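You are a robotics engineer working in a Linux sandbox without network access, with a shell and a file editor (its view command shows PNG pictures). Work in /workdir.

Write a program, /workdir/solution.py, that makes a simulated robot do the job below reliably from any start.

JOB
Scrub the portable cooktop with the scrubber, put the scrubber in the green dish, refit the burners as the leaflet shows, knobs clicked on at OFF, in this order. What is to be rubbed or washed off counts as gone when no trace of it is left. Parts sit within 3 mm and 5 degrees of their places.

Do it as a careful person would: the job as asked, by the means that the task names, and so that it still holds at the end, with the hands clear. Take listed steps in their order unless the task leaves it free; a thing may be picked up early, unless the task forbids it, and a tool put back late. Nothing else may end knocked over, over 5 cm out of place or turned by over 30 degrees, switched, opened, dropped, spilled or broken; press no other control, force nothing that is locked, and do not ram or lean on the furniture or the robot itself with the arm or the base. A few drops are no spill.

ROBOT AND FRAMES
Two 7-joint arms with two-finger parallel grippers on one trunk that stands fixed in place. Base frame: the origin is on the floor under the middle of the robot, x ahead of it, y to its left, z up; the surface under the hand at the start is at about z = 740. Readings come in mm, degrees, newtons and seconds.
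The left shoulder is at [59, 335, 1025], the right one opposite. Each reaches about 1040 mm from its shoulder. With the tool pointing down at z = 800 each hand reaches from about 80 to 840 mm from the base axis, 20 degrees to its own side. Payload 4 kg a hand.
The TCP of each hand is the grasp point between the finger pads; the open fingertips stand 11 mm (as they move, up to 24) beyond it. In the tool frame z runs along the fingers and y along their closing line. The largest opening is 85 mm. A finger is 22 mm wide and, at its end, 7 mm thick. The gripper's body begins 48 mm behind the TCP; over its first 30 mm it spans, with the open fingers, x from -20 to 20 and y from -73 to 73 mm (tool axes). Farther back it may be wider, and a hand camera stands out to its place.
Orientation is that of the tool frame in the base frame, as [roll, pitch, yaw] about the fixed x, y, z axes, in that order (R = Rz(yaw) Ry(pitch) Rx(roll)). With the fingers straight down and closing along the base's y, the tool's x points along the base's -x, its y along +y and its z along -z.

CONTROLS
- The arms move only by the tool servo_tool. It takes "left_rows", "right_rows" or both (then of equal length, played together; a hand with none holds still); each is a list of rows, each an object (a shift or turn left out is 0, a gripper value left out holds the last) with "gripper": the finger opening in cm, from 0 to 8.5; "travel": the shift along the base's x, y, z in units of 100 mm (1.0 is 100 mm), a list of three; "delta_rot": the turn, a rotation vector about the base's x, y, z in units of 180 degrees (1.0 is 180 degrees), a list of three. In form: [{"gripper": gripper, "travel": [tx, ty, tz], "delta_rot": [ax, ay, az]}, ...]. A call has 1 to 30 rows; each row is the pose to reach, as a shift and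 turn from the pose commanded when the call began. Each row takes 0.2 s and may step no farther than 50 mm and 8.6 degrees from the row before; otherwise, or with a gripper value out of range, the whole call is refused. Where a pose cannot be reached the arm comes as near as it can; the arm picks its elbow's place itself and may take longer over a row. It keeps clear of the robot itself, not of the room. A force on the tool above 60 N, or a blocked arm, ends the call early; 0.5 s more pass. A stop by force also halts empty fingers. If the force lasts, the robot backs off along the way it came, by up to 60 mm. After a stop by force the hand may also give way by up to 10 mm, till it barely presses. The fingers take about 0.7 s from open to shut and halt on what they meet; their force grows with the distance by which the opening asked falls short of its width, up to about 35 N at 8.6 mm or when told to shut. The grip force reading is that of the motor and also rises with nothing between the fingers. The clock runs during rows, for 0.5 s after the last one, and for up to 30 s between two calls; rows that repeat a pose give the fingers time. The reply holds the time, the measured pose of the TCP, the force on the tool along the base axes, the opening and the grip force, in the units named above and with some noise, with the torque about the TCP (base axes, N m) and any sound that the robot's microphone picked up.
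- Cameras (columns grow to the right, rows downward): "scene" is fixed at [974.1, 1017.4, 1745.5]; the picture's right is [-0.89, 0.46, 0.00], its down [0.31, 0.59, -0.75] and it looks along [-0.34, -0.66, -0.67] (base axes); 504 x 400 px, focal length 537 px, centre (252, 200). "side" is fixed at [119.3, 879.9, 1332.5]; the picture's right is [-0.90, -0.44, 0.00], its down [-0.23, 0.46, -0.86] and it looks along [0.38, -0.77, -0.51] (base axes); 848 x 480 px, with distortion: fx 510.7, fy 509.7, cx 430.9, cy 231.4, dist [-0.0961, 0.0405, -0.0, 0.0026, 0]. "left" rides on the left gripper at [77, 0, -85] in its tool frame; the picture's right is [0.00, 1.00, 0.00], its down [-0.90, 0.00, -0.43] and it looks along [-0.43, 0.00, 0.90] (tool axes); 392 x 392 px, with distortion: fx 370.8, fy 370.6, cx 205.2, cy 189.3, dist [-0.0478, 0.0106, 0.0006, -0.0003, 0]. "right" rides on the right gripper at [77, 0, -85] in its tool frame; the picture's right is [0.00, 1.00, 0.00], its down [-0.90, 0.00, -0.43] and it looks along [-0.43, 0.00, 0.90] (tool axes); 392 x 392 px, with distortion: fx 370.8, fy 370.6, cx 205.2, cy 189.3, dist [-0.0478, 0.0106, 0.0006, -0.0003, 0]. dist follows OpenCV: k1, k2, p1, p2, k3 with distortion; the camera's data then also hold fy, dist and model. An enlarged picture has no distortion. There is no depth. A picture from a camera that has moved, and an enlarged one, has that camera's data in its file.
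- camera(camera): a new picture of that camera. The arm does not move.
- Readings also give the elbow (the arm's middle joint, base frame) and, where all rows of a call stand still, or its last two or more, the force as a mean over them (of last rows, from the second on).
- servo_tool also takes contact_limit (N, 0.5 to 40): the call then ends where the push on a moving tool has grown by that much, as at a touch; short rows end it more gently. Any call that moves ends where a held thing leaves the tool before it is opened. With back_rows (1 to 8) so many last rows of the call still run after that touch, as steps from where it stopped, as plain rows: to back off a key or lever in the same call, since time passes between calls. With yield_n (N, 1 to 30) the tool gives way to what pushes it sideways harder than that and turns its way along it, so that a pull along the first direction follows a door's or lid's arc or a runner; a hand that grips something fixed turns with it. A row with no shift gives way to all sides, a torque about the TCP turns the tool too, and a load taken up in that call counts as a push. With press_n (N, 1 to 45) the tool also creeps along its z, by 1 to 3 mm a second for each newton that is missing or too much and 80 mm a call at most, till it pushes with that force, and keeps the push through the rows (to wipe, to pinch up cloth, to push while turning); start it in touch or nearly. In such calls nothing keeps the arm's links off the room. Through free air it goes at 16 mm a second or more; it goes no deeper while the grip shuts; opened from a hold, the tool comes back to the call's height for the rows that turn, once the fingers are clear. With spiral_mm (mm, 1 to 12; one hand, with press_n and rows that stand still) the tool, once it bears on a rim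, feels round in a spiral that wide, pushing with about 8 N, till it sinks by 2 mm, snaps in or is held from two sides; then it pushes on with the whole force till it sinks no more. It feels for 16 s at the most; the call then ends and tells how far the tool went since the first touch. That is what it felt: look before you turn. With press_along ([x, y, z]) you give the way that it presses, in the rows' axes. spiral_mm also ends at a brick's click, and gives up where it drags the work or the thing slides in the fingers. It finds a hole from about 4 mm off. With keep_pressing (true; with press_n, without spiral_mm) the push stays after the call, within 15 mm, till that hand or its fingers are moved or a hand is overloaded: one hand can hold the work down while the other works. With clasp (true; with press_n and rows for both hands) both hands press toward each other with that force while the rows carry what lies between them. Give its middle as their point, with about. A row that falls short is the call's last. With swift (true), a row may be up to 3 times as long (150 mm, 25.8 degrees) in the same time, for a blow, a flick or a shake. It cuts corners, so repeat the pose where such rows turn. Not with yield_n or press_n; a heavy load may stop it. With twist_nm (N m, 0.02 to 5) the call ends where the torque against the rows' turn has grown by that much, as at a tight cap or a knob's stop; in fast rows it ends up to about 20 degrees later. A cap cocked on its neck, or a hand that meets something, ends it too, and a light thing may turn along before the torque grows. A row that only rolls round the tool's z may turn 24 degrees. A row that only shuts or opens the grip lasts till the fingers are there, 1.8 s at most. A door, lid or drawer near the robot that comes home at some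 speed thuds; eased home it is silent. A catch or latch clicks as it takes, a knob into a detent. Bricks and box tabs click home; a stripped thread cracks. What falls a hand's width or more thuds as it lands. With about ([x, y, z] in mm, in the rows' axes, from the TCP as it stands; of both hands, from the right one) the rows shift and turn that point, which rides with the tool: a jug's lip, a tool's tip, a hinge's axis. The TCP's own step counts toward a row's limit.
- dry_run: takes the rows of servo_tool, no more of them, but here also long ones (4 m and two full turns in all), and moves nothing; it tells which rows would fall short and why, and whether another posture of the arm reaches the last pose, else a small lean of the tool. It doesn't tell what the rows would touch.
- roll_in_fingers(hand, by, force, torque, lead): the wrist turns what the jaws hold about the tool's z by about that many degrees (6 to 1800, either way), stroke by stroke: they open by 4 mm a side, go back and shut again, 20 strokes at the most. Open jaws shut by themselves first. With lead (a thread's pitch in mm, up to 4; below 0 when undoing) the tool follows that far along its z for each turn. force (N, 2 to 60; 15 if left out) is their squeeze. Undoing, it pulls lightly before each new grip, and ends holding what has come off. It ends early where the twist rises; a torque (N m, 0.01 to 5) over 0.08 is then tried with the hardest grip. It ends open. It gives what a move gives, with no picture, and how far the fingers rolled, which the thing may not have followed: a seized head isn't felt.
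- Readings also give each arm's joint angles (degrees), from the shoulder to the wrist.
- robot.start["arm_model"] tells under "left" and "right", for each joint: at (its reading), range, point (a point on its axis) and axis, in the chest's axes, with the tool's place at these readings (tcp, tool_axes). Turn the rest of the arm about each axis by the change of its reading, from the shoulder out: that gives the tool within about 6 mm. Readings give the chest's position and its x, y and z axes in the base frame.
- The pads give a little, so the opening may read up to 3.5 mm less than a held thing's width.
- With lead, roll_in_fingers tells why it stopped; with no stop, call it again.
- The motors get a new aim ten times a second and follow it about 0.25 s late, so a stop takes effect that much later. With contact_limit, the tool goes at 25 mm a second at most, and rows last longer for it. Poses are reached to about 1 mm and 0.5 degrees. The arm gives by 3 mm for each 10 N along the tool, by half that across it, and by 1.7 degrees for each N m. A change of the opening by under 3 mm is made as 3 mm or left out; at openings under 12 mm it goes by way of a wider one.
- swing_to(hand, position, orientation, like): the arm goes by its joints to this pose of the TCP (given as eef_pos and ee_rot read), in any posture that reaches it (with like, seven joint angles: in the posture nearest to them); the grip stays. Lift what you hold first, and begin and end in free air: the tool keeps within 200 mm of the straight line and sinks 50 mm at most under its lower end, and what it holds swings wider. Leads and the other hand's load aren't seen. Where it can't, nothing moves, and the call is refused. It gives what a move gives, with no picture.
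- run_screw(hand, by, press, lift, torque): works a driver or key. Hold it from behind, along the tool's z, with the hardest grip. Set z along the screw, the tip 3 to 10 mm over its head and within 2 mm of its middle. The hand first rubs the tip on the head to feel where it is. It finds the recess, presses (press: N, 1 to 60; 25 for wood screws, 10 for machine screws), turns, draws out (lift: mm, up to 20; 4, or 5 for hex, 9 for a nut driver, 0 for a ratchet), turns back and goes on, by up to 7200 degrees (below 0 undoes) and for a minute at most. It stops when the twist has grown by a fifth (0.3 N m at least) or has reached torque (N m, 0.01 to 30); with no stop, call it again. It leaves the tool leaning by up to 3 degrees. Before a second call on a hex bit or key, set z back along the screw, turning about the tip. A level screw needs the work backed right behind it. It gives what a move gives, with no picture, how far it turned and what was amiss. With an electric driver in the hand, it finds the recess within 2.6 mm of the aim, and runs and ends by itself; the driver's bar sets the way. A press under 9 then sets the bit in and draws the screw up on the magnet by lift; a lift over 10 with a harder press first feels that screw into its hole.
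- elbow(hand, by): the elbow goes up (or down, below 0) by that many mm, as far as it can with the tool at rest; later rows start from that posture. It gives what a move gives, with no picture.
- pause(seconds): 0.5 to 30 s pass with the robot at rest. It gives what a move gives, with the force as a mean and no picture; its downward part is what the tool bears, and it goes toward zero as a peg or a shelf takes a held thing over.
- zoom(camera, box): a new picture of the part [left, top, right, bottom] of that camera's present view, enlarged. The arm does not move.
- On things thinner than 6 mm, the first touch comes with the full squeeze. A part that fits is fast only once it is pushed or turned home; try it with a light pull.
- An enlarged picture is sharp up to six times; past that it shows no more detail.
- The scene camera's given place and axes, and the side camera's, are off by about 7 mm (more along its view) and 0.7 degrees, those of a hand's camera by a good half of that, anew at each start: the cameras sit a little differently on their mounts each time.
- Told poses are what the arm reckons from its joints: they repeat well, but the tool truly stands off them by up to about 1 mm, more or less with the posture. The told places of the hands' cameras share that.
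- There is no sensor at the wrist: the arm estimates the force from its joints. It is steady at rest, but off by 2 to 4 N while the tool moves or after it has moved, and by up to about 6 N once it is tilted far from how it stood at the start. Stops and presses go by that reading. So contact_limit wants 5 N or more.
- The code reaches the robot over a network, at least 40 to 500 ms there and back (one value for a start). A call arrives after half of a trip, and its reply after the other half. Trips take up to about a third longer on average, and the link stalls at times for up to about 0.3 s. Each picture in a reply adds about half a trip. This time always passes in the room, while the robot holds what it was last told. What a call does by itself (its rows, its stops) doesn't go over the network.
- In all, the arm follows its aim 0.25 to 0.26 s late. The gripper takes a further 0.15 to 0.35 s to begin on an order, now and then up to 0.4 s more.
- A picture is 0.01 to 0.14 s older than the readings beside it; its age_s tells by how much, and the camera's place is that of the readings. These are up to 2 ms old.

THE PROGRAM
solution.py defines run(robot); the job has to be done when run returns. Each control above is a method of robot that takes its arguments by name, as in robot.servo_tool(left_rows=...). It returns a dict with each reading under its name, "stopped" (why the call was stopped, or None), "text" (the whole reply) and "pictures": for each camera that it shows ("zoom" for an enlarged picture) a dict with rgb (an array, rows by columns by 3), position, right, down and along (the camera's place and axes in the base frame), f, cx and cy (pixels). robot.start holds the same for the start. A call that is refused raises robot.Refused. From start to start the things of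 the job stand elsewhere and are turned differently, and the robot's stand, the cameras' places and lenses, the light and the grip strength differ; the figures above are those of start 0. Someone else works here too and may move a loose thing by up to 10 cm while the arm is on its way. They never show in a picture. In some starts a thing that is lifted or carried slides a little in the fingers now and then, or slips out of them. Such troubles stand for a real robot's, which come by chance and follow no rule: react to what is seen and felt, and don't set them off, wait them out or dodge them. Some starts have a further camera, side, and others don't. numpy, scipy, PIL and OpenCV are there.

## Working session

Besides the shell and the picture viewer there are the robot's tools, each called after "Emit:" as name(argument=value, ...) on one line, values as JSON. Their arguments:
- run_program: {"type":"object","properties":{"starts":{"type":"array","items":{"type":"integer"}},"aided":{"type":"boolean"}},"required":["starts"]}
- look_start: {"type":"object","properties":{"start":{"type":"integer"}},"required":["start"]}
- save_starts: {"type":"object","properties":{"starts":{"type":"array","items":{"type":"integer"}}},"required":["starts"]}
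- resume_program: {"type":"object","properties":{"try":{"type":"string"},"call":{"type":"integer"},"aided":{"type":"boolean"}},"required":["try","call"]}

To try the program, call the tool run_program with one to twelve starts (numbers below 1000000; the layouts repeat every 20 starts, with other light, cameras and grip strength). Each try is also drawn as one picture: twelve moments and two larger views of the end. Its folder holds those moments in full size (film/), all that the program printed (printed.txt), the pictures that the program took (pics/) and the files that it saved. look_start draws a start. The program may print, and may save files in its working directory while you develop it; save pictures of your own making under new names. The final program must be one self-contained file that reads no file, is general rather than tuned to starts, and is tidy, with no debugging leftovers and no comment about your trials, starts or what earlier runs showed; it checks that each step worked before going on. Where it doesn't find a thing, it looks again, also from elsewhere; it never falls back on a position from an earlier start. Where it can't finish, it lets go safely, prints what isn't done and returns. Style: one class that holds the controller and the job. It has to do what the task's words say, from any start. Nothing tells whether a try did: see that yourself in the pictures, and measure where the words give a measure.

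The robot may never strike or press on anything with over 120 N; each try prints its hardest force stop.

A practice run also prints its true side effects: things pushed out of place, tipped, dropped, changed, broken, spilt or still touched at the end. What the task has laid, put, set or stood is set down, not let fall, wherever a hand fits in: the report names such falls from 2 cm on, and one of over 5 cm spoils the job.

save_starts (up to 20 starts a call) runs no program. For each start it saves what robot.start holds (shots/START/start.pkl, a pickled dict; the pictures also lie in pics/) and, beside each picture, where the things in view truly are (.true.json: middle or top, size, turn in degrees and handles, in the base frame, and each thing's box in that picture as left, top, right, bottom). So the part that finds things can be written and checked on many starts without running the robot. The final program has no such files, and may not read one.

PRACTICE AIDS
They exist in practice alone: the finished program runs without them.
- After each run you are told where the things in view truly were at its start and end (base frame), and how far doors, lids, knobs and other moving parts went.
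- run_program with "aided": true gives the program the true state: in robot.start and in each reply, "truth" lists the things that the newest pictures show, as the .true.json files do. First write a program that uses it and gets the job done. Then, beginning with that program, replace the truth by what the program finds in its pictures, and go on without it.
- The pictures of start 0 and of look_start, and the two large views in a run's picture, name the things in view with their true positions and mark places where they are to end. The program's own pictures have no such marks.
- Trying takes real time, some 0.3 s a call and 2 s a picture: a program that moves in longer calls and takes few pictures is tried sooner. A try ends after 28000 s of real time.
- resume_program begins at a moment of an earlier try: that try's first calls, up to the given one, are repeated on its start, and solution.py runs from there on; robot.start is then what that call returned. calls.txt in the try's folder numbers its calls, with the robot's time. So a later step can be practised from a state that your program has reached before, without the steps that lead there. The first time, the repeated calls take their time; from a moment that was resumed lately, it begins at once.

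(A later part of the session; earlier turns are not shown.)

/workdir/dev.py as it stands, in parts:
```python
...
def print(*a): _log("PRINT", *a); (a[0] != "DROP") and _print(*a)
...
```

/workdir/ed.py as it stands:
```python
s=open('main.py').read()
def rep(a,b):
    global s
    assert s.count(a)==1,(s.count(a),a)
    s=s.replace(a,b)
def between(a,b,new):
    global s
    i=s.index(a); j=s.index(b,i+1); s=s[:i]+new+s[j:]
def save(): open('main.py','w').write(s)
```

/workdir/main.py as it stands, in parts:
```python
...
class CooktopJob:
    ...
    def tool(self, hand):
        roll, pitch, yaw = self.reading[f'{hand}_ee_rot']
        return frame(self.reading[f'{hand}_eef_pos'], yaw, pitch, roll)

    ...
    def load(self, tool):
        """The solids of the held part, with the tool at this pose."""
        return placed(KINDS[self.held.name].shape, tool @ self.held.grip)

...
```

```bash
cd /workdir && python - <<'E'
import ed
ed.rep("""                raise RuntimeError('the knob did not click on')
""","""                raise RuntimeError('the knob did not click on')
            seat[:2, 3] = (self.tool(hand) @ self.held.grip)[:2, 3]
""")
ed.save()
E
cat > c11.py <<'E'
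import pickle,glob,numpy as np,sys
for d in sorted(glob.glob('runs/'+sys.argv[1])):
    try: st,calls=pickle.load(open(d+'/rec.pkl','rb'))
    except: continue
    cy=[s['state']['cooktop'][1,3] for s in pickle.load(open(d+'/snap.pkl','rb')) if s['state']['cooktop'] is not None][-1]
    C=[(i+1,c[2]) for i,c in enumerate(calls) if isinstance(c[2],dict) and 'right_elbow' in c[2]]
    i,c=min(C,key=lambda c:c[1]['right_elbow'][1]); F=max(C,key=lambda c:max(np.linalg.norm(c[1][h+'_contact_force'][:2]) for h in('left','right')))
    print(d[5:],'elbow margin',round(c['right_elbow'][1]-cy+641),'#',i,'tcp margin',round(min(c['right_eef_pos'][1] for _,c in C)-cy+641),'lowest elbow',min(c[h+'_elbow'][2] for _,c in C for h in('left','right')),'blocked',sum('was blocked' in c['text'] for _,c in C),'reach',sum('out of reach' in c['text'] for _,c in C),'maxFxy',F[0],F[1]['left_contact_force'][:2],F[1]['right_contact_force'][:2])
E
python c11.py '01[789]*'; python c11.py '020*'
```

```text
017_start21 elbow margin 34 # 213 tcp margin 195 lowest elbow 1049.1 blocked 0 reach 0 maxFxy 349 [-4.0, 2.6] [0.0, 0.7]
017_start23 elbow margin 186 # 104 tcp margin 204 lowest elbow 1199.9 blocked 0 reach 0 maxFxy 68 [0.1, 0.4] [1.5, 5.5]
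017_start26 elbow margin 218 # 243 tcp margin 124 lowest elbow 1250.0 blocked 0 reach 0 maxFxy 301 [-5.4, 6.1] [-0.4, -0.1]
017_start28 elbow margin 79 # 132 tcp margin 216 lowest elbow 1093.0 blocked 0 reach 0 maxFxy 351 [0.8, 0.9] [-5.7, -9.4]
018_start23 elbow margin 250 # 87 tcp margin 204 lowest elbow 1205.8 blocked 0 reach 0 maxFxy 403 [-6.6, 9.0] [-0.2, -0.1]
018_start25 elbow margin 162 # 329 tcp margin 118 lowest elbow 1203.9 blocked 0 reach 0 maxFxy 475 [-0.6, 8.3] [0.2, 0.3]
018_start27 elbow margin 160 # 253 tcp margin 144 lowest elbow 1239.1 blocked 0 reach 0 maxFxy 330 [-4.3, 4.8] [1.3, 2.1]
018_start29 elbow margin 153 # 178 tcp margin 147 lowest elbow 1146.9 blocked 0 reach 2 maxFxy 105 [0.7, -7.5] [0.9, -0.7]
018_start31 elbow margin 107 # 257 tcp margin 93 lowest elbow 1184.9 blocked 0 reach 0 maxFxy 345 [-5.8, 5.3] [-1.0, 2.5]
018_start34 elbow margin 140 # 150 tcp margin 108 lowest elbow 1225.8 blocked 0 reach 0 maxFxy 68 [-0.9, -1.5] [2.5, 6.5]
019_start131 elbow margin 107 # 94 tcp margin 92 lowest elbow 1190.0 blocked 0 reach 0 maxFxy 248 [-7.8, 6.4] [2.3, 1.7]
019_start132 elbow margin 183 # 110 tcp margin 139 lowest elbow 1269.9 blocked 0 reach 0 maxFxy 66 [0.8, -1.1] [0.3, -5.9]
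019_start133 elbow margin 270 # 110 tcp margin 228 lowest elbow 1331.1 blocked 0 reach 0 maxFxy 249 [-2.6, 7.0] [1.3, 0.0]
019_start134 elbow margin 136 # 107 tcp margin 107 lowest elbow 1233.1 blocked 0 reach 0 maxFxy 290 [-2.4, 6.2] [-0.4, -1.9]
019_start135 elbow margin 279 # 62 tcp margin 190 lowest elbow 1229.9 blocked 0 reach 0 maxFxy 253 [-2.0, 8.7] [-2.9, 1.3]
019_start136 elbow margin 188 # 171 tcp margin 163 lowest elbow 1197.9 blocked 0 reach 0 maxFxy 282 [-2.8, 5.3] [0.6, 0.0]
019_start137 elbow margin 265 # 199 tcp margin 242 lowest elbow 1237.0 blocked 0 reach 0 maxFxy 256 [-4.8, 6.9] [-1.2, 3.4]
019_start139 elbow margin 259 # 110 tcp margin 193 lowest elbow 1322.0 blocked 0 reach 0 maxFxy 256 [-6.3, 6.3] [-1.2, 0.1]
020_start21 elbow margin 182 # 418 tcp margin 202 lowest elbow 1238.8 blocked 2 reach 0 maxFxy 352 [-0.6, -1.5] [-4.6, -9.8]
020_start26 elbow margin 226 # 416 tcp margin 130 lowest elbow 1284.1 blocked 0 reach 0 maxFxy 542 [-6.5, 9.5] [0.1, -0.5]
020_start28 elbow margin 257 # 179 tcp margin 250 lowest elbow 1298.0 blocked 0 reach 0 maxFxy 417 [-2.2, 8.9] [-1.3, 0.4]
```

```bash
cd /workdir && for r in 013_start119 018_start23 018_start34; do grep -m1 "loose" runs/$r/log.txt | tr -d "'" | cut -c1-330; done; echo; for r in runs/019_*; do grep "loose" $r/log.txt | awk -v r=$r '{n=gsub(/knob/,"knob"); s=gsub(/support/,"support"); c=gsub(/cap/,"cap"); printf "%d%d%d ", n,s,c} END{print r}'; done
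```

```text
    loose [(large cap, 449, 304, 742, 0, 0.96), (large head, 451, 400, 742, 0, 0.9), (knob, 544, 423, 742, -56, 0.77), (support, 331, 352, 742, 44, 0.67), (knob, 566, 307, 742, -70, 0.63)]
    loose [(large cap, 423, 305, 742, 0, 0.89), (large head, 429, 399, 742, 0, 0.8), (knob, 541, 413, 742, -129, 0.75), (knob, 507, 332, 742, -46, 0.68), (support, 306, 357, 742, 41, 0.64), (knob, 347, 113, 803, -19, 0.6)]
    loose [(large cap, 435, 337, 742, 0, 0.86), (large head, 435, 431, 742, 0, 0.79), (knob, 518, 336, 742, 34, 0.7), (support, 315, 383, 742, 44, 0.63), (knob, 634, 481, 742, -168, 0.61), (knob, 408, -36, 803, 28, 0.47)]

211 222 222 222 222 222 221 220 210 200 100 runs/019_start131
211 222 222 222 222 222 221 220 210 200 100 runs/019_start132
211 222 222 222 222 222 221 220 210 200 100 runs/019_start133
211 322 322 312 312 312 312 312 312 321 320 310 200 200 100 runs/019_start134
211 322 322 322 322 322 321 320 310 300 100 100 runs/019_start135
211 322 322 312 312 312 321 310 310 201 300 300 300 300 210 200 210 200 100 runs/019_start136
211 222 222 222 222 222 222 222 221 220 210 200 100 runs/019_start137
211 322 322 412 412 412 421 420 410 400 200 100 100 runs/019_start139
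```

```bash
cd /workdir && ls && wc -l main.py && sed -n 1,420p main.py
```

```text
a1.py
a2.py
a3.py
a4.py
a5.py
b1.py
b2.py
b3.py
b4.py
b5.py
b6.py
b7.py
b8.py
b9.py
base.py
build.sh
bx.sh
bx3.sh
c1.py
c10.py
c11.py
c2.py
c3.py
c4.py
c5.py
c6.py
c7.py
c8.py
c9.py
dev.py
drops.py
e1.py
e2.py
e3.py
e4.py
e5.py
ed.py
geo.py
lg.sh
m1.py
m2.py
m3.py
main.py
main_v1.py
main_v2.py
main_v3.py
main_v4.py
main_v5.py
meas.py
mont.py
o1.py
off.py
par.sh
pics
pr.sh
rp.py
runs
shots
shp.py
solution.py
start0
sv.py
t1.py
t2.py
t3.py
t4.py
t5.py
t6.py
t7.py
t8.py
tab.py
v
vis.py
x1.py
x2.py
x3.py
x4.py
1177 main.py
"""Scrub a portable cooktop, put the scrubber in its dish and refit the burners.

Things are spotted by colour and roundness in the hand cameras' pictures, and then measured by
fitting the edges of a simple solid model. Lengths are in mm, angles in degrees, and poses are
4 x 4 matrices in the base frame. A part's origin is the middle of its foot. The cooktop's origin
is on the glass midway between the burners, with x pointing away from the knobs.
"""
from copy import copy
from itertools import permutations, product
from types import SimpleNamespace as Record

import cv2
import numpy as np
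from numpy.linalg import inv, norm
from scipy.ndimage import binary_dilation, median_filter
from scipy.optimize import least_squares
from scipy.spatial.transform import Rotation


# ---------------------------------------------------------------- poses and solids

def frame(position=(0, 0, 0), yaw=0., pitch=0., roll=0.):
    pose = np.eye(4)
    pose[:3, :3] = Rotation.from_euler('xyz', [roll, pitch, yaw], degrees=True).as_matrix()
    pose[:3, 3] = position
    return pose


def nudges(changes):
    """One pose for each row of (shift, rotation vector)."""
    changes = np.atleast_2d(changes)
    poses = np.tile(np.eye(4), (len(changes), 1, 1))
    poses[:, :3, :3] = Rotation.from_rotvec(changes[:, 3:], degrees=True).as_matrix()
    poses[:, :3, 3] = changes[:, :3]
    return poses


def difference(pose, origin):
    """Shift and rotation vector from origin to pose, along the base's axes."""
    turn = Rotation.from_matrix(pose[:3, :3] @ origin[:3, :3].T)
    return np.r_[pose[:3, 3] - origin[:3, 3], turn.as_rotvec(degrees=True)]


def transform(pose, points):
    return np.asarray(points, float) @ pose[:3, :3].T + pose[:3, 3]


def raised(pose, height):
    return frame((0, 0, height)) @ pose


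def back(pose, length):
    """The tool's pose, drawn back along its fingers."""
    return pose @ frame((0, 0, -length))


def attitude(tool):
    """A tool's turn about the vertical, and the level rotation vector by which it then leans."""
    turn = np.degrees(np.arctan2(-tool[1, 0] - tool[0, 1], tool[1, 1] - tool[0, 0]))
    return turn, difference(tool, frame(yaw=turn) @ DOWN)[3:]


def apart(pose, other):
    return norm(pose[:2, 3] - other[:2, 3])


def wrap(angle, period=360.):
    return (angle + period / 2) % period - period / 2


def turned(pose, period):
    return [pose @ frame(yaw=angle) for angle in range(0, 360, period)]


def solid(outline, half=None, at=(0, 0), turn=0.):
    """A convex anticlockwise (x, z) outline, drawn out to y = +-half, or else spun about z."""
    return np.array(outline, float), half, frame((*at, 0), turn)


def block(x0, x1, z0, z1, half=None, at=(0, 0), turn=0.):
    return solid([(x0, z0), (x1, z0), (x1, z1), (x0, z1)], half, at, turn)


def disc(radius, z0, z1, at=(0, 0)):
    return block(-radius, radius, z0, z1, None, at)


def placed(solids, pose):
    return [(outline, half, pose @ own) for outline, half, own in solids]


def distance(solids, points):
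    """Roughly how far each point is from the nearest solid; below 0 inside."""
    least = np.full(len(points), 1e3)
    for outline, half, pose in solids:
        x, y, z = ((points - pose[:3, 3]) @ pose[:3, :3]).T
        sides = np.roll(outline, -1, 0) - outline
        normals = sides[:, ::-1] * (1, -1) / norm(sides, axis=1)[:, None]
        gap = (normals @ [x if half else np.hypot(x, y), z] - (normals * outline).sum(1)[:, None]).max(0)
        if half:
            beside = abs(y) - half
            gap = np.where((gap > 0) & (beside > 0), np.hypot(gap, beside), np.maximum(gap, beside))
        least = np.minimum(least, gap)
    return least


def edges(solids, spacing):
    """Points along the solids' edges, and the edges' directions there."""
    pieces = []
    for outline, half, pose in solids:
        if half:
            near, far = (np.insert(outline, 1, y, axis=1) for y in (-half, half))
            lines = [*zip(near, far), *zip(near, np.roll(near, 1, 0)), *zip(far, np.roll(far, 1, 0))]
            chains = [np.linspace(a, b, 1 + int(norm(b - a) / spacing + .5)) for a, b in lines]
        else:
            chains = []
            for radius, z in outline[outline[:, 0] > 0]:
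                angles = np.linspace(0, 2 * np.pi, max(21, int(6.3 * radius / spacing)))
                chains.append(np.c_[radius * np.cos(angles), radius * np.sin(angles), z + 0 * angles])
        pieces += [transform(pose, np.stack([chain[:-1], chain[1:]], 1)) for chain in chains]
    ends = np.concatenate(pieces)
    along = ends[:, 1] - ends[:, 0]
    return np.stack([ends[:, 0] + along / 2, along / norm(along, axis=1)[:, None]])


# ---------------------------------------------------------------- the robot and the things

SIDE = {'left': 1, 'right': -1}
OTHER = {'left': 'right', 'right': 'left'}
SHOULDER = {hand: np.array([59., 335 * side, 1025]) for hand, side in SIDE.items()}
UPPER_ARM, FOREARM, WRIST = 421., 314., 309.5
DOWN = frame(pitch=180)
CAMERA_TILT = 25.5
MOUNT = frame((77, 0, -85), pitch=-CAMERA_TILT) @ frame(yaw=90)
PICTURE, OPEN = 392, 85.
TABLE, GLASS = 742., 803.
LEVELS = TABLE, GLASS + 3, GLASS + 38  # where a part may land: on the bench, the glass or a fitted burner
TRAVEL = GLASS + 70
CELL, CORNER, EXTENT = 2., np.array([100., -750.]), np.array([850., 1650.])


def fingertip(width):
    """How far the fingertips stand beyond the TCP."""
    return np.sqrt(56.7 ** 2 - (width / 2 - 5.5) ** 2) - 32


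def fingers(width):
    y, z = width / 2, fingertip(width)
    return [part for turn in (90, -90) for part in (
        block(y, y + 7, z - 38, z, 11, turn=turn),
        solid([(y + 7, z - 45), (y + 22, z - 45), (y + 13, z - 16), (y + 7, z - 16)], 13, turn=turn),
        solid([(y + 4, z - 62), (y + 38, z - 62), (y + 18, z - 38), (y + 4, z - 38)], 16, turn=turn))]


def gripper(width):
    body = [block(-22, 22, -100, -48, 63 + width / 8), block(40, 100, -125, -72, 25), disc(48, -180, -100),
            disc(55, -WRIST, -240)]
    return fingers(width) + body


def spigot(r, height):
    return solid([(1.4 - r, 0), (r - 1.4, 0), (r, 1.5), (r, height), (-r, height), (-r, 1.5)])


def head(r, bore):
    return [solid([(r - 7, 14), (r, 8), (r, 22), (r - 6, 22), (r - 7, 21)]),
            solid([(-r, 8), (r, 8), (r - 7, 15), (7 - r, 15)]), spigot(bore - .7, 8)]


def cap(r):
    return [disc(r, 6, 13.5), spigot(r - 9.7, 6)]


def burner(r, bore):
    return [solid([(-62.5, 0), (62.5, 0), (62.5, 3.5), (60.7, 6), (-60.7, 6), (-62.5, 3.5)]), disc(2.9, 6, 6.3),
            solid([(bore, 6), (r, 6), (r - .2, 15.9), (bore + 1.5, 15.9), (bore, 14.5)])]


def kind(shape, colour, radius, height, waist, width, tip, period=15, offset=0., hole=0.):
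    """A kind of thing. It shows its radius (and hole) at the height waist and looks the same every period
    degrees. The jaws close to width, with their tips at the height tip and offset from its middle."""
    grip = inv(frame((-offset, 0, tip + fingertip(width))) @ DOWN)
    rim = shape[0][0][:, 1]
    return Record(shape=shape, colour=colour, radius=radius, height=height, waist=waist, width=width, grip=grip,
                  period=period, spin=8 * (period > 15), hole=hole, rim=(rim.min() + rim.max()) / 2,
                  outline=edges(shape, 8.)[0])


SUPPORT = [block(63.8, 72.2, 0, 7.4)] + [part for turn in range(0, 360, 90) for part in (
    block(27.5, 71, 43.5, 53.5, 3, turn=turn), block(66, 72, 7.4, 43.5, 3, turn=turn))]
KNOB = [solid([(-19, 0), (19, 0), (19, 13), (17.5, 14.5), (-17.5, 14.5), (-19, 13)]),
        solid([(-17.5, 14.5), (17.5, 14.5), (17.5, 25.5), (16, 27.5), (-16, 27.5), (-17.5, 25.5)], 5.8),
        block(3, 15.7, 27.5, 27.7, 1.3), disc(3.5, -.1, 0)]
SCRUBBER = [disc(25, 0, 8.5), disc(25, 8.5, 12),
            solid([(-20, 12), (20, 12), (20, 42), (17, 45), (-17, 45), (-20, 42)], 10.8)]
KINDS = {
    'large head': kind(head(26, 16.1), 'gold', 26, 22, 17, 52, 9.5),
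    'small head': kind(head(20, 12.1), 'gold', 20, 22, 17, 40, 9.5),
    'large cap': kind(cap(28), 'black', 28, 16, 11, 56, 6),
    'small cap': kind(cap(22), 'black', 22, 16, 11, 44, 6),
    'support': kind(SUPPORT, 'black', 72, 54, 4, 6, 36, period=90, offset=44, hole=64),
    'knob': kind(KNOB, 'white', 19, 28, 11, 12, 16.5, period=360),
    'scrubber': kind(SCRUBBER, 'blue', 25, 45, 14, 22, 16, period=180),
    'dish': kind([block(39, 42, 0, 15.6)], 'green', 42, 16, 12, 84, 5),
}
STEM = [disc(13, 0, 2.5), disc(3, 2.5, 12.3), disc(2.2, .2, .3, at=(25, 0))]
SITES = {
    'large burner': (burner(26, 16.1), frame((0, 100, 0))),
    'small burner': (burner(20, 12.1), frame((0, -100, 0))),
    'large stem': (STEM, frame((-130.5, 145, 0))),
    'small stem': (STEM, frame((-130.5, -145, 0))),
}
COOKTOP = [block(-171, 86, -4, 0, 189)] + [part for shape, pose in SITES.values() for part in placed(shape, pose)]
COOKTOP_BODY = [block(-173, 88, -200, 0, 191)]
BENCH = [block(0, 2000, 0, TABLE, 2000)]
IGNITERS = [disc(2.5, 6, 23.5, at=(35, 93)), disc(2.5, 6, 23.5, at=(29, -106))]
LEAFLET = [solid([(-96, 0), (96, 0), (55, 265)], 210)]
FRONT = [(-150, -60, 0), (-90, 60, 0)]
DISH_FLOOR = 5.

# The leaflet's order: each part, its site and its seat there. Prongs lie on the diagonals; knobs point at OFF.
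ASSEMBLY = [
    ('small head', 'small burner', frame((0, 0, 8))), ('large head', 'large burner', frame((0, 0, 8))),
    ('large cap', 'large burner', frame((0, 0, 24))), ('small cap', 'small burner', frame((0, 0, 24))),
    ('support', 'small burner', frame(yaw=45)), ('support', 'large burner', frame(yaw=45)),
    ('knob', 'large stem', frame((0, 0, 3))), ('knob', 'small stem', frame((0, 0, 3))),
]


class CooktopJob:
    """The controller and the job. A step that goes wrong raises RuntimeError and is tried again."""

    def __init__(self, robot):
        self.robot = robot
        self.reading = robot.start
        self.aim = {hand: self.tool(hand) for hand in SIDE}
        self.mount = {hand: MOUNT for hand in SIDE}
        self.white = {hand: np.ones(3) for hand in SIDE}
        self.busy = set(SIDE)
        self.cooktop = None
        self.leaflet = []
        self.loose = []
        self.fitted = []
        self.held = None
        self.soiled = None
        self.last = None
        self.doubt = 0
        self.tried = []

    # ------------------------------------------------------------ moving

    def tool(self, hand):
        roll, pitch, yaw = self.reading[f'{hand}_ee_rot']
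        return frame(self.reading[f'{hand}_eef_pos'], yaw, pitch, roll)

    def width(self, hand):
        return self.reading[f'{hand}_width']

    def play(self, hand, poses, width=None, **guards):
        """Run the tool through the poses. False if it was stopped or fell short."""
        for first in range(0, len(poses), 20):
            rows = []
            for pose in poses[first:first + 20]:
                change = difference(pose, poses[first - 1] if first else self.aim[hand])
                rows.append({'travel': (change[:3] / 100).tolist(), 'delta_rot': (change[3:] / 180).tolist()})
                if width is not None:
                    rows[-1]['gripper'] = float(width) / 10
            self.reading = self.robot.servo_tool(**{f'{hand}_rows': rows}, **guards)
            through = not self.reading['stopped'] and 'out of reach' not in self.reading['text']
            if not through:
                break
        # Rows count from the commanded pose, which a stop or a press shifts: follow the readings
        # at once where they are far from it, and slowly where they only scatter about it.
        error = difference(self.tool(hand), pose)
        error *= np.where(abs(error) > (1.5, 1.5, 1.5, .8, .8, .8), 1, .2)
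        self.aim[hand] = nudges(np.r_[0, 0, 0, error[3:]])[0] @ pose
        self.aim[hand][:3, 3] = pose[:3, 3] + error[:3]
        return through

    @staticmethod
    def roll(hand, pose):
        """About where the wrist's last joint stands at this pose."""
        x, y, _ = transform(pose, (0, 0, -WRIST)) - SHOULDER[hand]
        sideways = (y * pose[0, 2] - x * pose[1, 2]) / np.hypot(x, y)
        return wrap(180 + np.degrees(np.arctan2(y, x)) - attitude(pose)[0] + 45 * sideways)

    def line(self, hand, start, goal, step):
        """Poses along the straight way, turning the way round that the wrist allows."""
        (first, lean), (last, final) = attitude(start), attitude(goal)
        turn = wrap(last - first)
        turn += 360 * round((self.roll(hand, start) - self.roll(hand, goal) - turn) / 360)
        if abs(turn) > 340:
            turn = wrap(turn)
        count = int(max(norm(goal[:3, 3] - start[:3, 3]) / step, (abs(turn) + norm(final - lean)) / 8)) + 1
        ways = np.linspace([*start[:3, 3], *lean, first], [*goal[:3, 3], *final, first + turn], count + 1)[1:]
        return [nudges(way[:6])[0] @ frame(yaw=way[6]) @ DOWN for way in ways]

    def move(self, hand, goal, step=40., **options):
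        return self.play(hand, self.line(hand, self.aim[hand], goal, step), **options)

    def rise(self, hand, height):
        self.move(hand, raised(self.aim[hand], height), step=20)

    def jaws(self, hand, width):
        self.play(hand, [self.aim[hand]], width)

    def route(self, hand, goal, width):
        """The way up, across and down to the goal, bent towards the robot where the leaflet is near."""
        start = self.aim[hand]
        shape = gripper(max(width, self.width(hand)))
        if self.held:
            shape += placed(self.bulk(self.held.name), self.held.grip)
        points = edges(shape, 25)[0]
        level = TRAVEL + max(pose[2, 3] - transform(pose, points)[:, 2].min() for pose in (start, goal))
        first, last = (raised(pose, max(0, level - pose[2, 3])) for pose in (start, goal))
        ways = []
        for inward, lift in ((0, 0), (60, 0), (0, 60), (120, 0), (60, 60), (0, 120), (120, 120)):
            corners = [start, first, *(frame((-inward, 0, lift)) @ pose for pose in (first, last)), last, goal]
            poses = [pose for a, b in zip(corners, corners[1:]) if not np.allclose(a, b)
                     for pose in self.line(hand, a, b, 40)] or [goal]
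            gaps = [distance(self.leaflet, transform(pose, points)).min() for pose in poses]
            cost = sum(max(0, 20 - gap) ** 2 + self.strain(hand, pose) for gap, pose in zip(gaps, poses))
            ways.append((cost + 30 * len(poses), poses))
        return min(ways, key=lambda way: way[0])[1]

    def travel(self, hand, goal, width=None):
        """Go to a pose in free air, with the other arm out of the way and this one's shoulder not wound up."""
        for other in list(self.busy):
            shoulder = self.reading[f'{other}_joint angles'][:3]
            if other != hand or max(map(abs, shoulder)) > 100 or shoulder[1] < 0:
                self.park(other)
        self.busy.add(hand)
        through = self.play(hand, self.route(hand, goal, width or 0), width)
        self.check_hold()
        if not through:
            raise RuntimeError(f'the {hand} arm did not get to where it was sent')

    def park(self, hand):
        """Take the arm aside, into its plain elbow-up posture."""
        pose = frame((500, 420 * SIDE[hand] + 40, 1080), 90 * SIDE[hand]) @ DOWN
        if self.cooktop is not None:
            self.play(hand, self.route(hand, pose, 0))
        try:
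            self.reading = self.robot.swing_to(hand=hand, position=pose[:3, 3].tolist(), like=[0, 20, 0, 80, 0, 80, 90],
                                               orientation=[180, 0, -90 * SIDE[hand]])
            self.aim[hand] = self.tool(hand) if self.reading['stopped'] else pose
        except self.robot.Refused:
            self.move(hand, pose)
        self.busy.discard(hand)

    def strain(self, hand, pose):
        """A cost that grows as the pose nears the limits of the arm's reach and joints."""
        x, y, z = transform(pose, (0, 0, -WRIST)) - SHOULDER[hand]
        span = norm([x, y, z])
        s = np.clip(span, 150, 734)
        slope = np.arctan2(z, np.hypot(x, y))
        upper = slope + np.arccos((UPPER_ARM ** 2 + s ** 2 - FOREARM ** 2) / (2 * UPPER_ARM * s))
        fore = slope - np.arccos((FOREARM ** 2 + s ** 2 - UPPER_ARM ** 2) / (2 * FOREARM * s))
        forearm = np.r_[np.cos(fore) * np.array([x, y]) / np.hypot(x, y), np.sin(fore)]
        bend = np.degrees(np.arccos(forearm @ pose[:3, 2]))
        excess = (span - 700, 280 - span, 2 * (bend - 100), abs(self.roll(hand, pose)) - 135,
                  2 * (np.degrees(upper) - 74))
        return sum(max(0, e) ** 2 for e in excess) + (self.roll(hand, pose) / 45) ** 2

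    @staticmethod
    def bulk(name):
        return [disc(KINDS[name].radius, 0, KINDS[name].height)]

    def load(self, tool):
        """The solids of the held part, with the tool at this pose."""
        return placed(KINDS[self.held.name].shape, tool @ self.held.grip)

    @staticmethod
    def shapes(things):
        return [part for thing in things for part in placed(KINDS[thing.name].shape, thing.pose)]

    def obstacles(self, but=None):
        things = self.shapes(thing for thing in self.loose + self.fitted if thing is not but)
        bench_ends = [block(0, 1200, 0, 2000, 50, at=(0, self.cooktop[1, 3] + y)) for y in (-720, 800)]
        return things + placed(COOKTOP_BODY + COOKTOP[1:] + IGNITERS, self.cooktop) + self.leaflet + BENCH + bench_ends

    def cost(self, hand, pose, width, obstacles):
        """How awkward it is to work at this pose: strain there and above it, and want of room."""
        points = transform(pose, edges(gripper(width), 7)[0])
        crowding = sum(max(0, 15 - distance([obstacle], points).min()) ** 2 for obstacle in obstacles)
        above = raised(pose, max(0, TRAVEL + 70 - pose[2, 3]))
        return self.strain(hand, pose) + self.strain(hand, above) + 5 * crowding

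    # ------------------------------------------------------------ pictures

    @staticmethod
    def project(view, points):
        local = (points - view.pose[:3, 3]) @ view.pose[:3, :3]
        return view.focal * local[..., :2] / np.maximum(local[..., 2:], 1) + view.centre

    @staticmethod
    def scale(view, pose):
        """Pixels per mm at a pose."""
        return view.focal / norm(pose[:3, 3] - view.pose[:3, 3])

    @staticmethod
    def sample(image, pixels):
        rows = np.ascontiguousarray(pixels, np.float32).reshape(-1, pixels.shape[-2], 2)
        return cv2.remap(image, rows, None, cv2.INTER_LINEAR).reshape(pixels.shape[:-1] + image.shape[2:])

    def cover(self, view, solids, grow):
        """The pixels that the solids cover."""
        mask = np.zeros(view.image.shape[:2], np.uint8)
        for part in solids:
            pixels = np.clip(self.project(view, edges([part], 2.)[0]), -4e3, 4e3)
            cv2.fillConvexPoly(mask, cv2.convexHull(pixels.astype(np.int32)), 1)
        return cv2.dilate(mask, np.ones((2 * grow + 1, 2 * grow + 1), np.uint8))

    def look(self, hand, solids=None):
        """A picture of the hand's camera, taken at rest and enlarged to the solids if any are given."""
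        self.reading = self.robot.pause(seconds=.5)
        view = Record(hand=hand, tool=self.tool(hand), pose=self.tool(hand) @ self.mount[hand])
        box = np.array([0, 0, PICTURE, PICTURE])
        if solids:
            lens = self.robot.start['pictures'].get(hand) or dict(f=371, cx=205, cy=189)
```

```bash
cd /workdir && sed -n 420,800p main.py
```

```text
            lens = self.robot.start['pictures'].get(hand) or dict(f=371, cx=205, cy=189)
            view.focal, view.centre = lens['f'], np.array([lens['cx'], lens['cy']])
            pixels = self.project(view, edges(solids, 10.)[0])
            half = np.clip(np.ptp(pixels, axis=0).max() / 2 + 25, 33, PICTURE / 2)
            middle = np.clip((pixels.min(0) + pixels.max(0)) / 2, half, PICTURE - half)
            box = np.r_[middle - half, middle + half]
        picture = self.robot.zoom(camera=hand, box=[int(side) for side in box])['pictures']['zoom']
        return self.develop(view, picture, self.width(hand))

    def develop(self, view, picture, width):
        """Add to the view its picture, and the pixels free of the fingers and of their load."""
        view.focal, view.centre = picture['f'], np.array([picture['cx'], picture['cy']]) - .5
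        view.image = cv2.GaussianBlur(np.asarray(picture['rgb'], np.float32), (0, 0), 1.)
        view.free = 1. - self.cover(view, placed(fingers(width), view.tool), int(view.focal / 90)).astype(np.float32)
        view.free[:3] = view.free[-3:] = view.free[:, :3] = view.free[:, -3:] = 0
        view.beyond = view.free
        if self.held:
            view.beyond = view.free * (1 - self.cover(view, self.load(view.tool), 10))
        return view

    @staticmethod
    def grain(view, blur):
        """The directions of the picture's edges, as cosine and sine of twice their angle."""
        gy, gx = np.gradient(view.image, axis=(0, 1))
        weight = view.free / ((gx * gx + gy * gy).mean(2) + 2.5 ** 2)
        grain = np.dstack([(gx * gx - gy * gy).mean(2) * weight, 2 * (gx * gy).mean(2) * weight])
        return cv2.GaussianBlur(grain, (0, 0), blur)

    def look_at(self, hand, point, reach=540., solids=None, yaws=range(0, 360, 30), slants=(0, 9, 18)):
        """A picture of a point from about this far above it, with the wrist where it is easiest for the arm."""
        rig = frame(pitch=CAMERA_TILT - (15 if self.held else 8)) @ DOWN @ frame(-MOUNT[:3, 3])
        obstacles = [] if self.cooktop is None else self.obstacles()
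        options = []
        for yaw, slant, nearer in product(yaws, slants, (0, .1, .2)):
            pose = frame(point, yaw, -slant) @ raised(rig, reach * (1 - nearer))
            turn = self.roll(hand, pose) - self.roll(hand, self.aim[hand])
            options.append((self.cost(hand, pose, OPEN, obstacles) + 400 * nearer + 2 * slant + abs(turn) / 5, pose))
        self.travel(hand, min(options, key=lambda option: option[0])[1], None if self.held else OPEN)
        return self.look(hand, solids)

    def tones(self, view):
        """Lightness, warmth, greenness and redness of each pixel, taking the burners' metal as plain grey."""
        white = self.white[view.hand]
        balanced = (view.image / white * white.mean() + 4) / (white.mean() + 4)
        r, g, b = np.log(balanced, dtype=np.float32).transpose(2, 0, 1)
        return Record(light=b, warm=r - b, green=g - (r + b) / 2, red=r - g)

    def colours(self, view):
        """How much each pixel shows of each of the things' colours."""
        def ramp(value, low, high):
            return np.clip((value - low) / (high - low), 0, 1)

        t = self.tones(view)
        return {'gold': ramp(t.warm, .5, .8) * ramp(t.green, .1, .2), 'blue': ramp(t.warm, -.3, -.6),
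                'green': ramp(t.green, .12, .22) * ramp(t.warm, .5, .3), 'white': ramp(t.light, 0, .6),
                'black': ramp(t.light, -.4, -.8) * ramp(abs(t.warm), .5, .3)}

    # ------------------------------------------------------------ fitting edges

    def visible(self, view, outline, solids, pose, others):
        """Those of the solids' edge points that neither they, the fingers nor the others hide."""
        outline = outline[:, self.sample(view.free, self.project(view, transform(pose, outline[0]))) > .99]
        points = transform(pose, outline[0])
        rays = view.pose[:3, 3] - points
        steps = np.r_[1, 2, 3.5:170:2.5]
        along = (points[:, None] + steps[:, None] * (rays / norm(rays, axis=1)[:, None])[:, None]).reshape(-1, 3)
        blocked = (distance(placed(solids, pose), along) < -.2) | (distance(others, along) < 1.5)
        return outline[:, ~blocked.reshape(-1, len(steps)).any(1)]

    def trace(self, view, poses, outline):
        """Pixels and normals of the edge points for each of the poses."""
        points, tangents = outline[:, None] @ poses[:, :3, :3].transpose(0, 2, 1)
        points = points + poses[:, None, :3, 3]
        pixels = self.project(view, points)
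        along = self.project(view, points + .1 * tangents) - pixels
        return pixels, along[..., ::-1] * (1, -1) / (norm(along, axis=-1, keepdims=True) + 1e-9)

    def agreement(self, view, grain, poses, outline):
        """For each pose, how well the edge points run along the picture's grain."""
        if not outline.size:
            return np.zeros(len(poses))
        pixels, normals = self.trace(view, poses, outline)
        x, y = np.moveaxis(normals, -1, 0)
        return (self.sample(grain, pixels) * np.stack([x * x - y * y, 2 * x * y], -1)).sum((1, 2))

    def fit(self, views, solids, guesses, span, others=(), ground=(), keep=4, fineness=25):
        """The pose at which the solids' edges best match the pictures, and its match from 0 to 1.

        It is sought within span (x, y, z, roll, pitch, yaw in the solids' own axes) of the guesses.
        The others and the ground may hide the solids, and these cannot be sunk into the ground."""
        span, others = np.array(span, float), [*others, *ground]
        size = abs(edges(solids, 10.)[0][:, :2]).max()
        scale = self.scale(views[0], guesses[0])
        step = max(min(size / fineness, span[:3].max() / 2.9), 1.5 / scale)
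        steps = [step] * 3 + [max(3, np.degrees(step / size) * 1.5)] * 3
        grid = nudges(list(product(*(np.arange(-(s // d), s // d + 1) * d for s, d in zip(span, steps)))))
        grains = [self.grain(view, step * scale * .6) for view in views]
        coarse, fine = edges(solids, min(size / 8, 12)), edges(solids, min(size / 16, 8))
        starts = []
        for guess in guesses:
            outlines = [self.visible(view, coarse, solids, guess, others) for view in views]
            scores = np.concatenate([sum(map(self.agreement, views, grains, [guess @ some] * len(views), outlines))
                                     for some in np.array_split(grid, 1 + len(grid) // 1000)])
            best = [(scores[i], guess @ grid[i]) for i in np.argsort(-scores)[:3]
                    if distance(ground, transform(guess @ grid[i], coarse[0])).min() > -step - 3]
            starts += best[:3 if len(guesses) < 9 else 1]
        fits = []
        reaches = np.geomspace(1.5 * step * scale, max(1.5, .35 * scale), 6)
        for _, pose in sorted(starts, key=lambda start: -start[0])[:keep]:
            sights = [(view, self.visible(view, fine, solids, pose, others)) for view in views]
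            sights = [(view, outline) for view, outline in sights if outline.shape[1] >= 20]
            if sights:
                fits.append(self.refine(sights, pose, span, reaches))
        return max(fits, key=lambda found: (found.weight - .35).sum(), default=Record(pose=guesses[0], match=0.))

    def nearest_edges(self, view, outline, pose, reach):
        """For each edge point: the pixel and normal of the picture's edge within reach, how far off and how
        sure that is, and how the point's pixel shifts along the normal with the pose."""
        pixels, normals = self.trace(view, pose @ nudges(np.r_[np.zeros((1, 6)), np.eye(6) * .01]), outline)
        slopes = ((pixels[1:] - pixels[0]) * normals[0]).sum(-1).T / .01
        offsets = np.arange(-int(4 * reach) - 4, int(4 * reach) + 5) / 2
        profile = self.sample(view.image, pixels[0][:, None] + offsets[:, None] * normals[0][:, None])
        contrast = norm(profile[:, 2:] - profile[:, :-2], axis=2) / 3 ** .5
        before, here, after = contrast[:, :-2], contrast[:, 1:-1], contrast[:, 2:]
        peak = (here >= before) & (here > after)
        place = offsets[2:-2] + peak * (after - before) / np.maximum(4 * (2 * here - before - after), 1e-6)
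        merit = peak * here ** 2 / (here ** 2 + 3. ** 2) * np.exp(-.5 * (place / reach) ** 2)
        chosen = np.arange(len(merit)), merit.argmax(1)
        error = place[chosen]
        return outline[0], pixels[0] + error[:, None] * normals[0], normals[0], error, merit[chosen], slopes

    def refine(self, sights, pose, span, reaches):
        """Draw the edge points to the pictures' nearest edges, seeking within ever fewer pixels."""
        for reach in reaches:
            points, pixels, normals, error, weight, slopes = map(np.concatenate, zip(*(
                self.nearest_edges(view, outline, pose, reach) for view, outline in sights)))
            damping = np.diag((2 * reach / (span + 1e-6)) ** 2)
            pose = pose @ nudges(np.linalg.solve(slopes.T * weight @ slopes + damping, slopes.T @ (weight * error)))[0]
        return Record(pose=pose, match=weight.mean(), points=points, pixels=pixels, normals=normals, weight=weight)

    # ------------------------------------------------------------ finding things

    def overhead(self, view, image, z):
        """An image of the view, laid onto a level grid whose rows run along x and columns along y."""
        xs, ys = (corner + CELL * np.arange(extent // CELL) for corner, extent in zip(CORNER, EXTENT))
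        return self.sample(image, self.project(view, np.stack(np.broadcast_arrays(xs[:, None], ys, float(z)), -1)))

    @staticmethod
    def roundness(grid, radius, faint=False):
        """For each cell, the share of the circle about it on which the grid's values fall outwards.
        With faint, even slight edges along the circle count, whichever way they fall."""
        slopes = np.gradient(cv2.GaussianBlur(grid, (0, 0), .7))
        slopes = (slopes[0] + 1j * slopes[1]) / np.sqrt(slopes[0] ** 2 + slopes[1] ** 2 + (.02 if faint else .06) ** 2)
        size = int(radius / CELL) + 2
        x, y = np.mgrid[-size:size + 1, -size:size + 1] * CELL
        weights = np.clip(1 - abs(np.hypot(x, y) - radius) / CELL, 0, 1)
        inwards = np.exp(1j * np.arctan2(-y, -x))
        slopes, circle = slopes ** (1 + faint), inwards ** (1 + faint) * weights / weights.sum()
        return sum(cv2.filter2D(part(slopes).astype(np.float32), -1, part(circle)) for part in (np.real, np.imag))

    @staticmethod
    def peaks(score, floor, count):
        score, found = score.copy(), []
        while len(found) < count and score.max() > floor:
            row, column = np.unravel_index(score.argmax(), score.shape)
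            found.append((CORNER + CELL * np.array([row, column]), score[row, column]))
            cv2.circle(score, (int(column), int(row)), int(30 / CELL), 0, -1)
        return found

    def find_cooktop(self, hand):
        """Find the cooktop by its two light burner dishes."""
        spots = [(480, 60), (480, 220 * SIDE[hand]), (600, 0), (400, -60 * SIDE[hand])]
        for x, y in spots:
            view = self.look_at(hand, (x, y, TABLE))
            grey = np.log(self.overhead(view, view.image.mean(2), GLASS + 5) + 4)
            dishes = [xy for xy, _ in self.peaks(self.roundness(grey, 62), .4, 4)]
            guesses = [frame((*(a + b) / 2, GLASS), np.degrees(np.arctan2(b[0] - a[0], a[1] - b[1])))
                       for a, b in permutations(dishes, 2) if abs(norm(a - b) - 200) < 14]
            fits = [self.fit([view], COOKTOP, [guess], (5, 5, 16, 0, 0, 2)) for guess in guesses]
            found = max(fits, key=lambda found: found.match, default=None)
            if found and found.match > (.5 if self.fitted else .68):
                before, self.cooktop = self.cooktop, raised(found.pose, GLASS - found.pose[2, 3])
                for thing in self.fitted:
                    thing.pose = self.cooktop @ inv(before) @ thing.pose
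                return
        raise RuntimeError('the cooktop was not found')

    def find_leaflet(self, hand):
        x, y = transform(self.cooktop, (-35, 0, 0))[:2]
        for aside in (0, 80 * SIDE[hand]):
            view = self.look_at(hand, (x + 190, y + aside, TABLE))
            found = self.fit([view], LEAFLET, [frame((x + 330, y, TABLE))], (100, 130, 0, 0, 0, 25))
            if found.match > .55:
                self.leaflet = placed(LEAFLET, found.pose)
                return

    def calibrate(self, hand):
        """Find how the camera sits on the hand, and its colour cast, from four views of the cooktop."""
        side = SIDE[hand]
        near = max((self.cooktop @ SITES[name][1] for name in ('large burner', 'small burner')),
                   key=lambda pose: side * pose[1, 3])[:3, 3] + (0, 0, 110)
        far = np.array([480, self.cooktop[1, 3], GLASS + 220])
        views = []
        for position, yaw in ((far, 90), (near, 90), (near, 270), (far, 270)):
            x, y, _ = position - SHOULDER[hand]
            self.travel(hand, frame(position, np.degrees(np.arctan2(y, x)) + yaw * side) @ DOWN, OPEN)
            views.append(self.look(hand))

        def misses(x):
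            mount, pose = MOUNT @ nudges(x[:6])[0], start @ frame((x[6], x[7], 0), x[8])
            errors = [x[:6] / (40, 40, 60, 5, 5, 5)]
            for view, found in zip(views, fits):
                view.pose = view.tool @ mount
                pixels = self.project(view, transform(pose, found.points))
                errors.append(((pixels - found.pixels) * found.normals).sum(1) * found.weight)
            return np.concatenate(errors)

        start, cooktop = self.cooktop, self.cooktop
        for span in ((18, 18, 18, 1, 1, 1.5), (2, 2, 2, .5, .5, .5)):
            fits = [self.fit([view], COOKTOP, [cooktop], span) for view in views]
            if min(found.match for found in fits) < .55:
                self.cooktop = None
                raise RuntimeError('the cooktop is not where it was')
            x = least_squares(misses, np.zeros(9), loss='soft_l1', f_scale=.4).x
            cooktop = start @ frame((x[6], x[7], 0), x[8])
        self.mount[hand], self.cooktop = MOUNT @ nudges(x[:6])[0], cooktop
        metal = transform(frame(near - (0, 0, 110)), edges([disc(48, 6, 6.1)], 3.)[0])
        self.white[hand] = np.median(np.concatenate([
            self.sample(view.image, self.project(view, metal))[self.sample(view.free, self.project(view, metal)) > .99]
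            for view in views]), 0)

    def redness(self, view, knob):
        """How much redder than its bar the knob's mark is."""
        points = transform(knob, [(x, 0, 27.6) for x in (6, 9, 12, -6, -9, -12)])
        red = self.sample(self.tones(view).red, self.project(view, points))
        return red[:3].mean() - red[3:].mean()

    def measure(self, views, name, guesses, span, **options):
        """Fit a thing of this kind. A knob is told from its own half turn by the red mark."""
        found = self.fit(views, KINDS[name].shape, guesses, span, **options)
        if name == 'knob' and sum(self.redness(view, found.pose) for view in views) < 0:
            found = self.fit(views, KNOB, [found.pose @ frame(yaw=180)], np.minimum(span, 3), **options)
        return found

    def scan(self, view):
        """Bring the list of loose things up to date with what the view shows."""
        colours = self.colours(view)
        colours['white'] = np.clip(self.tones(view).light, -.6, .9) / .6  # a knob's shaded side counts too
        body = placed(COOKTOP_BODY, self.cooktop)
        seen = []
        for (name, sort), level in product(KINDS.items(), (TABLE, GLASS)):
            grid = self.overhead(view, colours[sort.colour], level + sort.waist)
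            score = self.roundness(grid, sort.radius)
            if sort.hole:
                score = (score - self.roundness(grid, sort.hole)) / 2
            for xy, roundness in self.peaks(score, .55, 6):
                foot = np.array([[*xy, GLASS - 10]])
                sight = np.linspace((*xy, level + sort.waist), view.pose[:3, 3], 60)
                if ((distance(body, foot)[0] < 0) != (level == GLASS) or distance(self.leaflet, sight).min() < 0
                        or any(apart(thing.pose, frame(foot[0])) < 30 and thing.name == name for thing in self.fitted)):
                    continue
                yaws = range(0, sort.period, 30)
                found = self.measure([view], name, [frame((*xy, level), yaw) for yaw in yaws],
                                     (7, 7, 0, 0, 0, 15 * (len(yaws) > 1)))
                if self.credible(view, name, found, roundness):
                    seen.append(Record(name=name, pose=found.pose, score=roundness * found.match))
        kept = [thing for thing in self.loose if not self.in_view(view, thing)]
        self.loose = []
        for thing in sorted(seen, key=lambda thing: -thing.score) + kept:
            if all(apart(thing.pose, other.pose) > 25 for other in self.loose):
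                self.loose.append(thing)

    def credible(self, view, name, found, roundness):
        if name == 'knob' and self.scale(view, found.pose) < 1.1:
            return found.match > .68
        if name == 'knob':
            return found.match > .55 and self.redness(view, found.pose) > .15
        return found.match > .5 and roundness > (.72 if 'cap' in name else .6)

    def in_view(self, view, thing):
        points = transform(thing.pose, edges(self.bulk(thing.name), 10.)[0])
        return self.sample(view.beyond, self.project(view, points)).mean() > .85

    def forget(self, thing):
        self.loose = [other for other in self.loose if other is not thing]

    def nearest(self, name, pose):
        things = [thing for thing in self.loose if thing.name == name]
        return min(things, key=lambda thing: apart(thing.pose, pose) - 300 * thing.score, default=None)

    def look_over(self, spot):
        hand = self.held.hand if self.held else 'left' if spot[1] > self.cooktop[1, 3] - 50 else 'right'
        return self.look_at(hand, (*spot, TABLE))

    def spots(self, near):
        """Spots to look at, all over the bench, from a pose outwards."""
        x, y = transform(self.cooktop, (-35, 0, 0))[:2]
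        spots = [near[:2, 3]] + [np.array([x + dx, y + dy]) for dx in (170, -20) for dy in (430, 230, 0, -230, -400)]
        return sorted(spots, key=lambda spot: norm(spot - near[:2, 3]))

    def find(self, name, near):
        """The upright thing of this kind that lies nearest to a pose. If none is known, look round for it."""
        for spot in self.spots(near):
            if not self.nearest(name, near):
                self.scan(self.look_over(spot))
        if not self.nearest(name, near):
            raise RuntimeError(f'the {name} was not found')
        return self.nearest(name, near)

    # ------------------------------------------------------------ finding a part that may lie any way up

    def suspects(self, view, name):
        """Points that show the part's colour or roundness, each with a score that favours those where
        nothing else is known to be and that are near to where the part was last."""
        sort, obstacles = KINDS[name], self.obstacles()
        known = [raised(thing.pose, KINDS[thing.name].waist) for thing in self.loose + self.fitted]
        known = self.project(view, np.array(known + [self.cooktop @ pose for _, pose in SITES.values()])[:, :3, 3])
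        images = self.tones(view).light, self.colours(view)[sort.colour], cv2.erode(view.free, np.ones((15, 15)))
        for level in LEVELS:
            light, colour, free = (self.overhead(view, image, level + sort.waist) for image in images)
            inner, outer = (cv2.GaussianBlur(colour, (0, 0), share * sort.radius / CELL) for share in (.5, 1.2))
            blobs = 0 if sort.hole else 2 * (inner - outer)
            for xy, score in self.peaks((self.roundness(light, sort.radius, faint=True) + blobs) * free, .2, 30):
                place = frame((*xy, level + sort.height / 2))
                borne = abs(distance(obstacles, np.array([[*xy, level]]))[0]) < sort.radius / 2 + 3
                sight = np.linspace(place[:3, 3], view.pose[:3, 3], 60)
                if borne and xy[0] > 200 and distance(self.leaflet, sight).min() > 0:
                    gap = norm(known - self.project(view, sight[0]), axis=1).min() / self.scale(view, place)
                    score *= .4 if gap < 15 + sort.radius / 4 else 1
                    yield Record(place=place, score=score - apart(place, self.last) / 300)

    def resting_poses(self, name, place):
        """The ways up in which a part might lie at a place, upon whatever is there."""
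        sort, obstacles = KINDS[name], self.obstacles()
        for tilt in (0, 15, 30, 45, 180) if sort.hole else np.linspace(0, 180, 9):
            yaws = np.linspace(0, 360, 1 + int(18 * np.sin(np.radians(tilt))), endpoint=False)
            for yaw, spin, level in product(yaws, range(0, sort.period if sort.hole else 1, 15), LEVELS):
                pose = frame((*place[:2, 3], 0), yaw, tilt) @ frame((0, 0, -sort.waist), spin)
                pose = raised(pose, level - transform(pose, sort.outline)[:, 2].min())
                if abs(distance(obstacles, transform(pose, sort.outline)).min()) < sort.radius / 2 + 3:
                    yield pose

    def recognise(self, views, name, place):
        """The pose of the part that the views show about a place, or None if it isn't there.
        Its round body is sought first, in pictures rid of fine detail, and then the whole of it."""
        sort, reach = KINDS[name], KINDS[name].radius / 2
        ground = placed(COOKTOP_BODY, raised(self.cooktop, -3)) + BENCH + self.shapes(self.fitted)
        plain = [copy(view) for view in views]
        for view in plain:
            view.image = np.float32(cv2.medianBlur(np.uint8(view.image), 2 * int(view.focal / 200) + 1))
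        body = [part for part in sort.shape if sort.hole or not part[1]]
        found = self.fit(plain, body, [*self.resting_poses(name, place)] or [place], (reach, reach, reach, 5, 5, 0),
                         ground=ground, keep=24, fineness=8.5)
        guesses = [found.pose @ flip @ frame(yaw=spin) for flip in (frame(), frame((0, 0, 2 * sort.rim), roll=180))
                   for spin in range(0, min(sort.period, 180), 15)]
        found = self.fit(views, sort.shape, guesses, (3, 3, 3, 5, 5, sort.spin), ground=ground, keep=6, fineness=10)
        found = self.measure(views, name, [found.pose], (*[reach / 6] * 3, 7, 7, sort.spin), ground=ground)
        shape = placed(sort.shape, found.pose)
        colour = max(np.average(self.colours(view)[sort.colour], weights=self.cover(view, shape, 0) + 1e-6)
                     for view in views)
        twins = [thing for thing in self.fitted + [thing for thing in self.loose if thing.name != name]
                 if KINDS[thing.name].colour == sort.colour and norm(difference(thing.pose, found.pose)[:3]) < 12]
        return found.pose if found.match > .46 and colour > .08 and not twins else None

    def examine(self, name, place):
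        """Look closely at a place from three sides for the part."""
        radius = KINDS[name].radius
        hand = 'left' if place[1, 3] > self.cooktop[1, 3] - 50 else 'right'
        region = placed([disc(1.5 * radius, -radius / 2, radius / 2)], place)
        views = [self.look_at(hand, place[:3, 3], 260 + radius, region, range(yaw, yaw + 90, 30), (18, 26))
                 for yaw in (0, 120, 240)]
        return self.recognise(views, name, place)

    def search(self, name):
        """Seek a part that may lie any way up: first about where it was last, then all over the bench."""
        def promise(suspect):
            misses = sum(apart(suspect.place, place) < KINDS[name].radius / 2 for place in self.tried)
            return suspect.score - .6 * misses

        self.loose = [thing for thing in self.loose if thing.name != name or apart(thing.pose, self.last) > 30]
        spots = self.spots(self.last)
```

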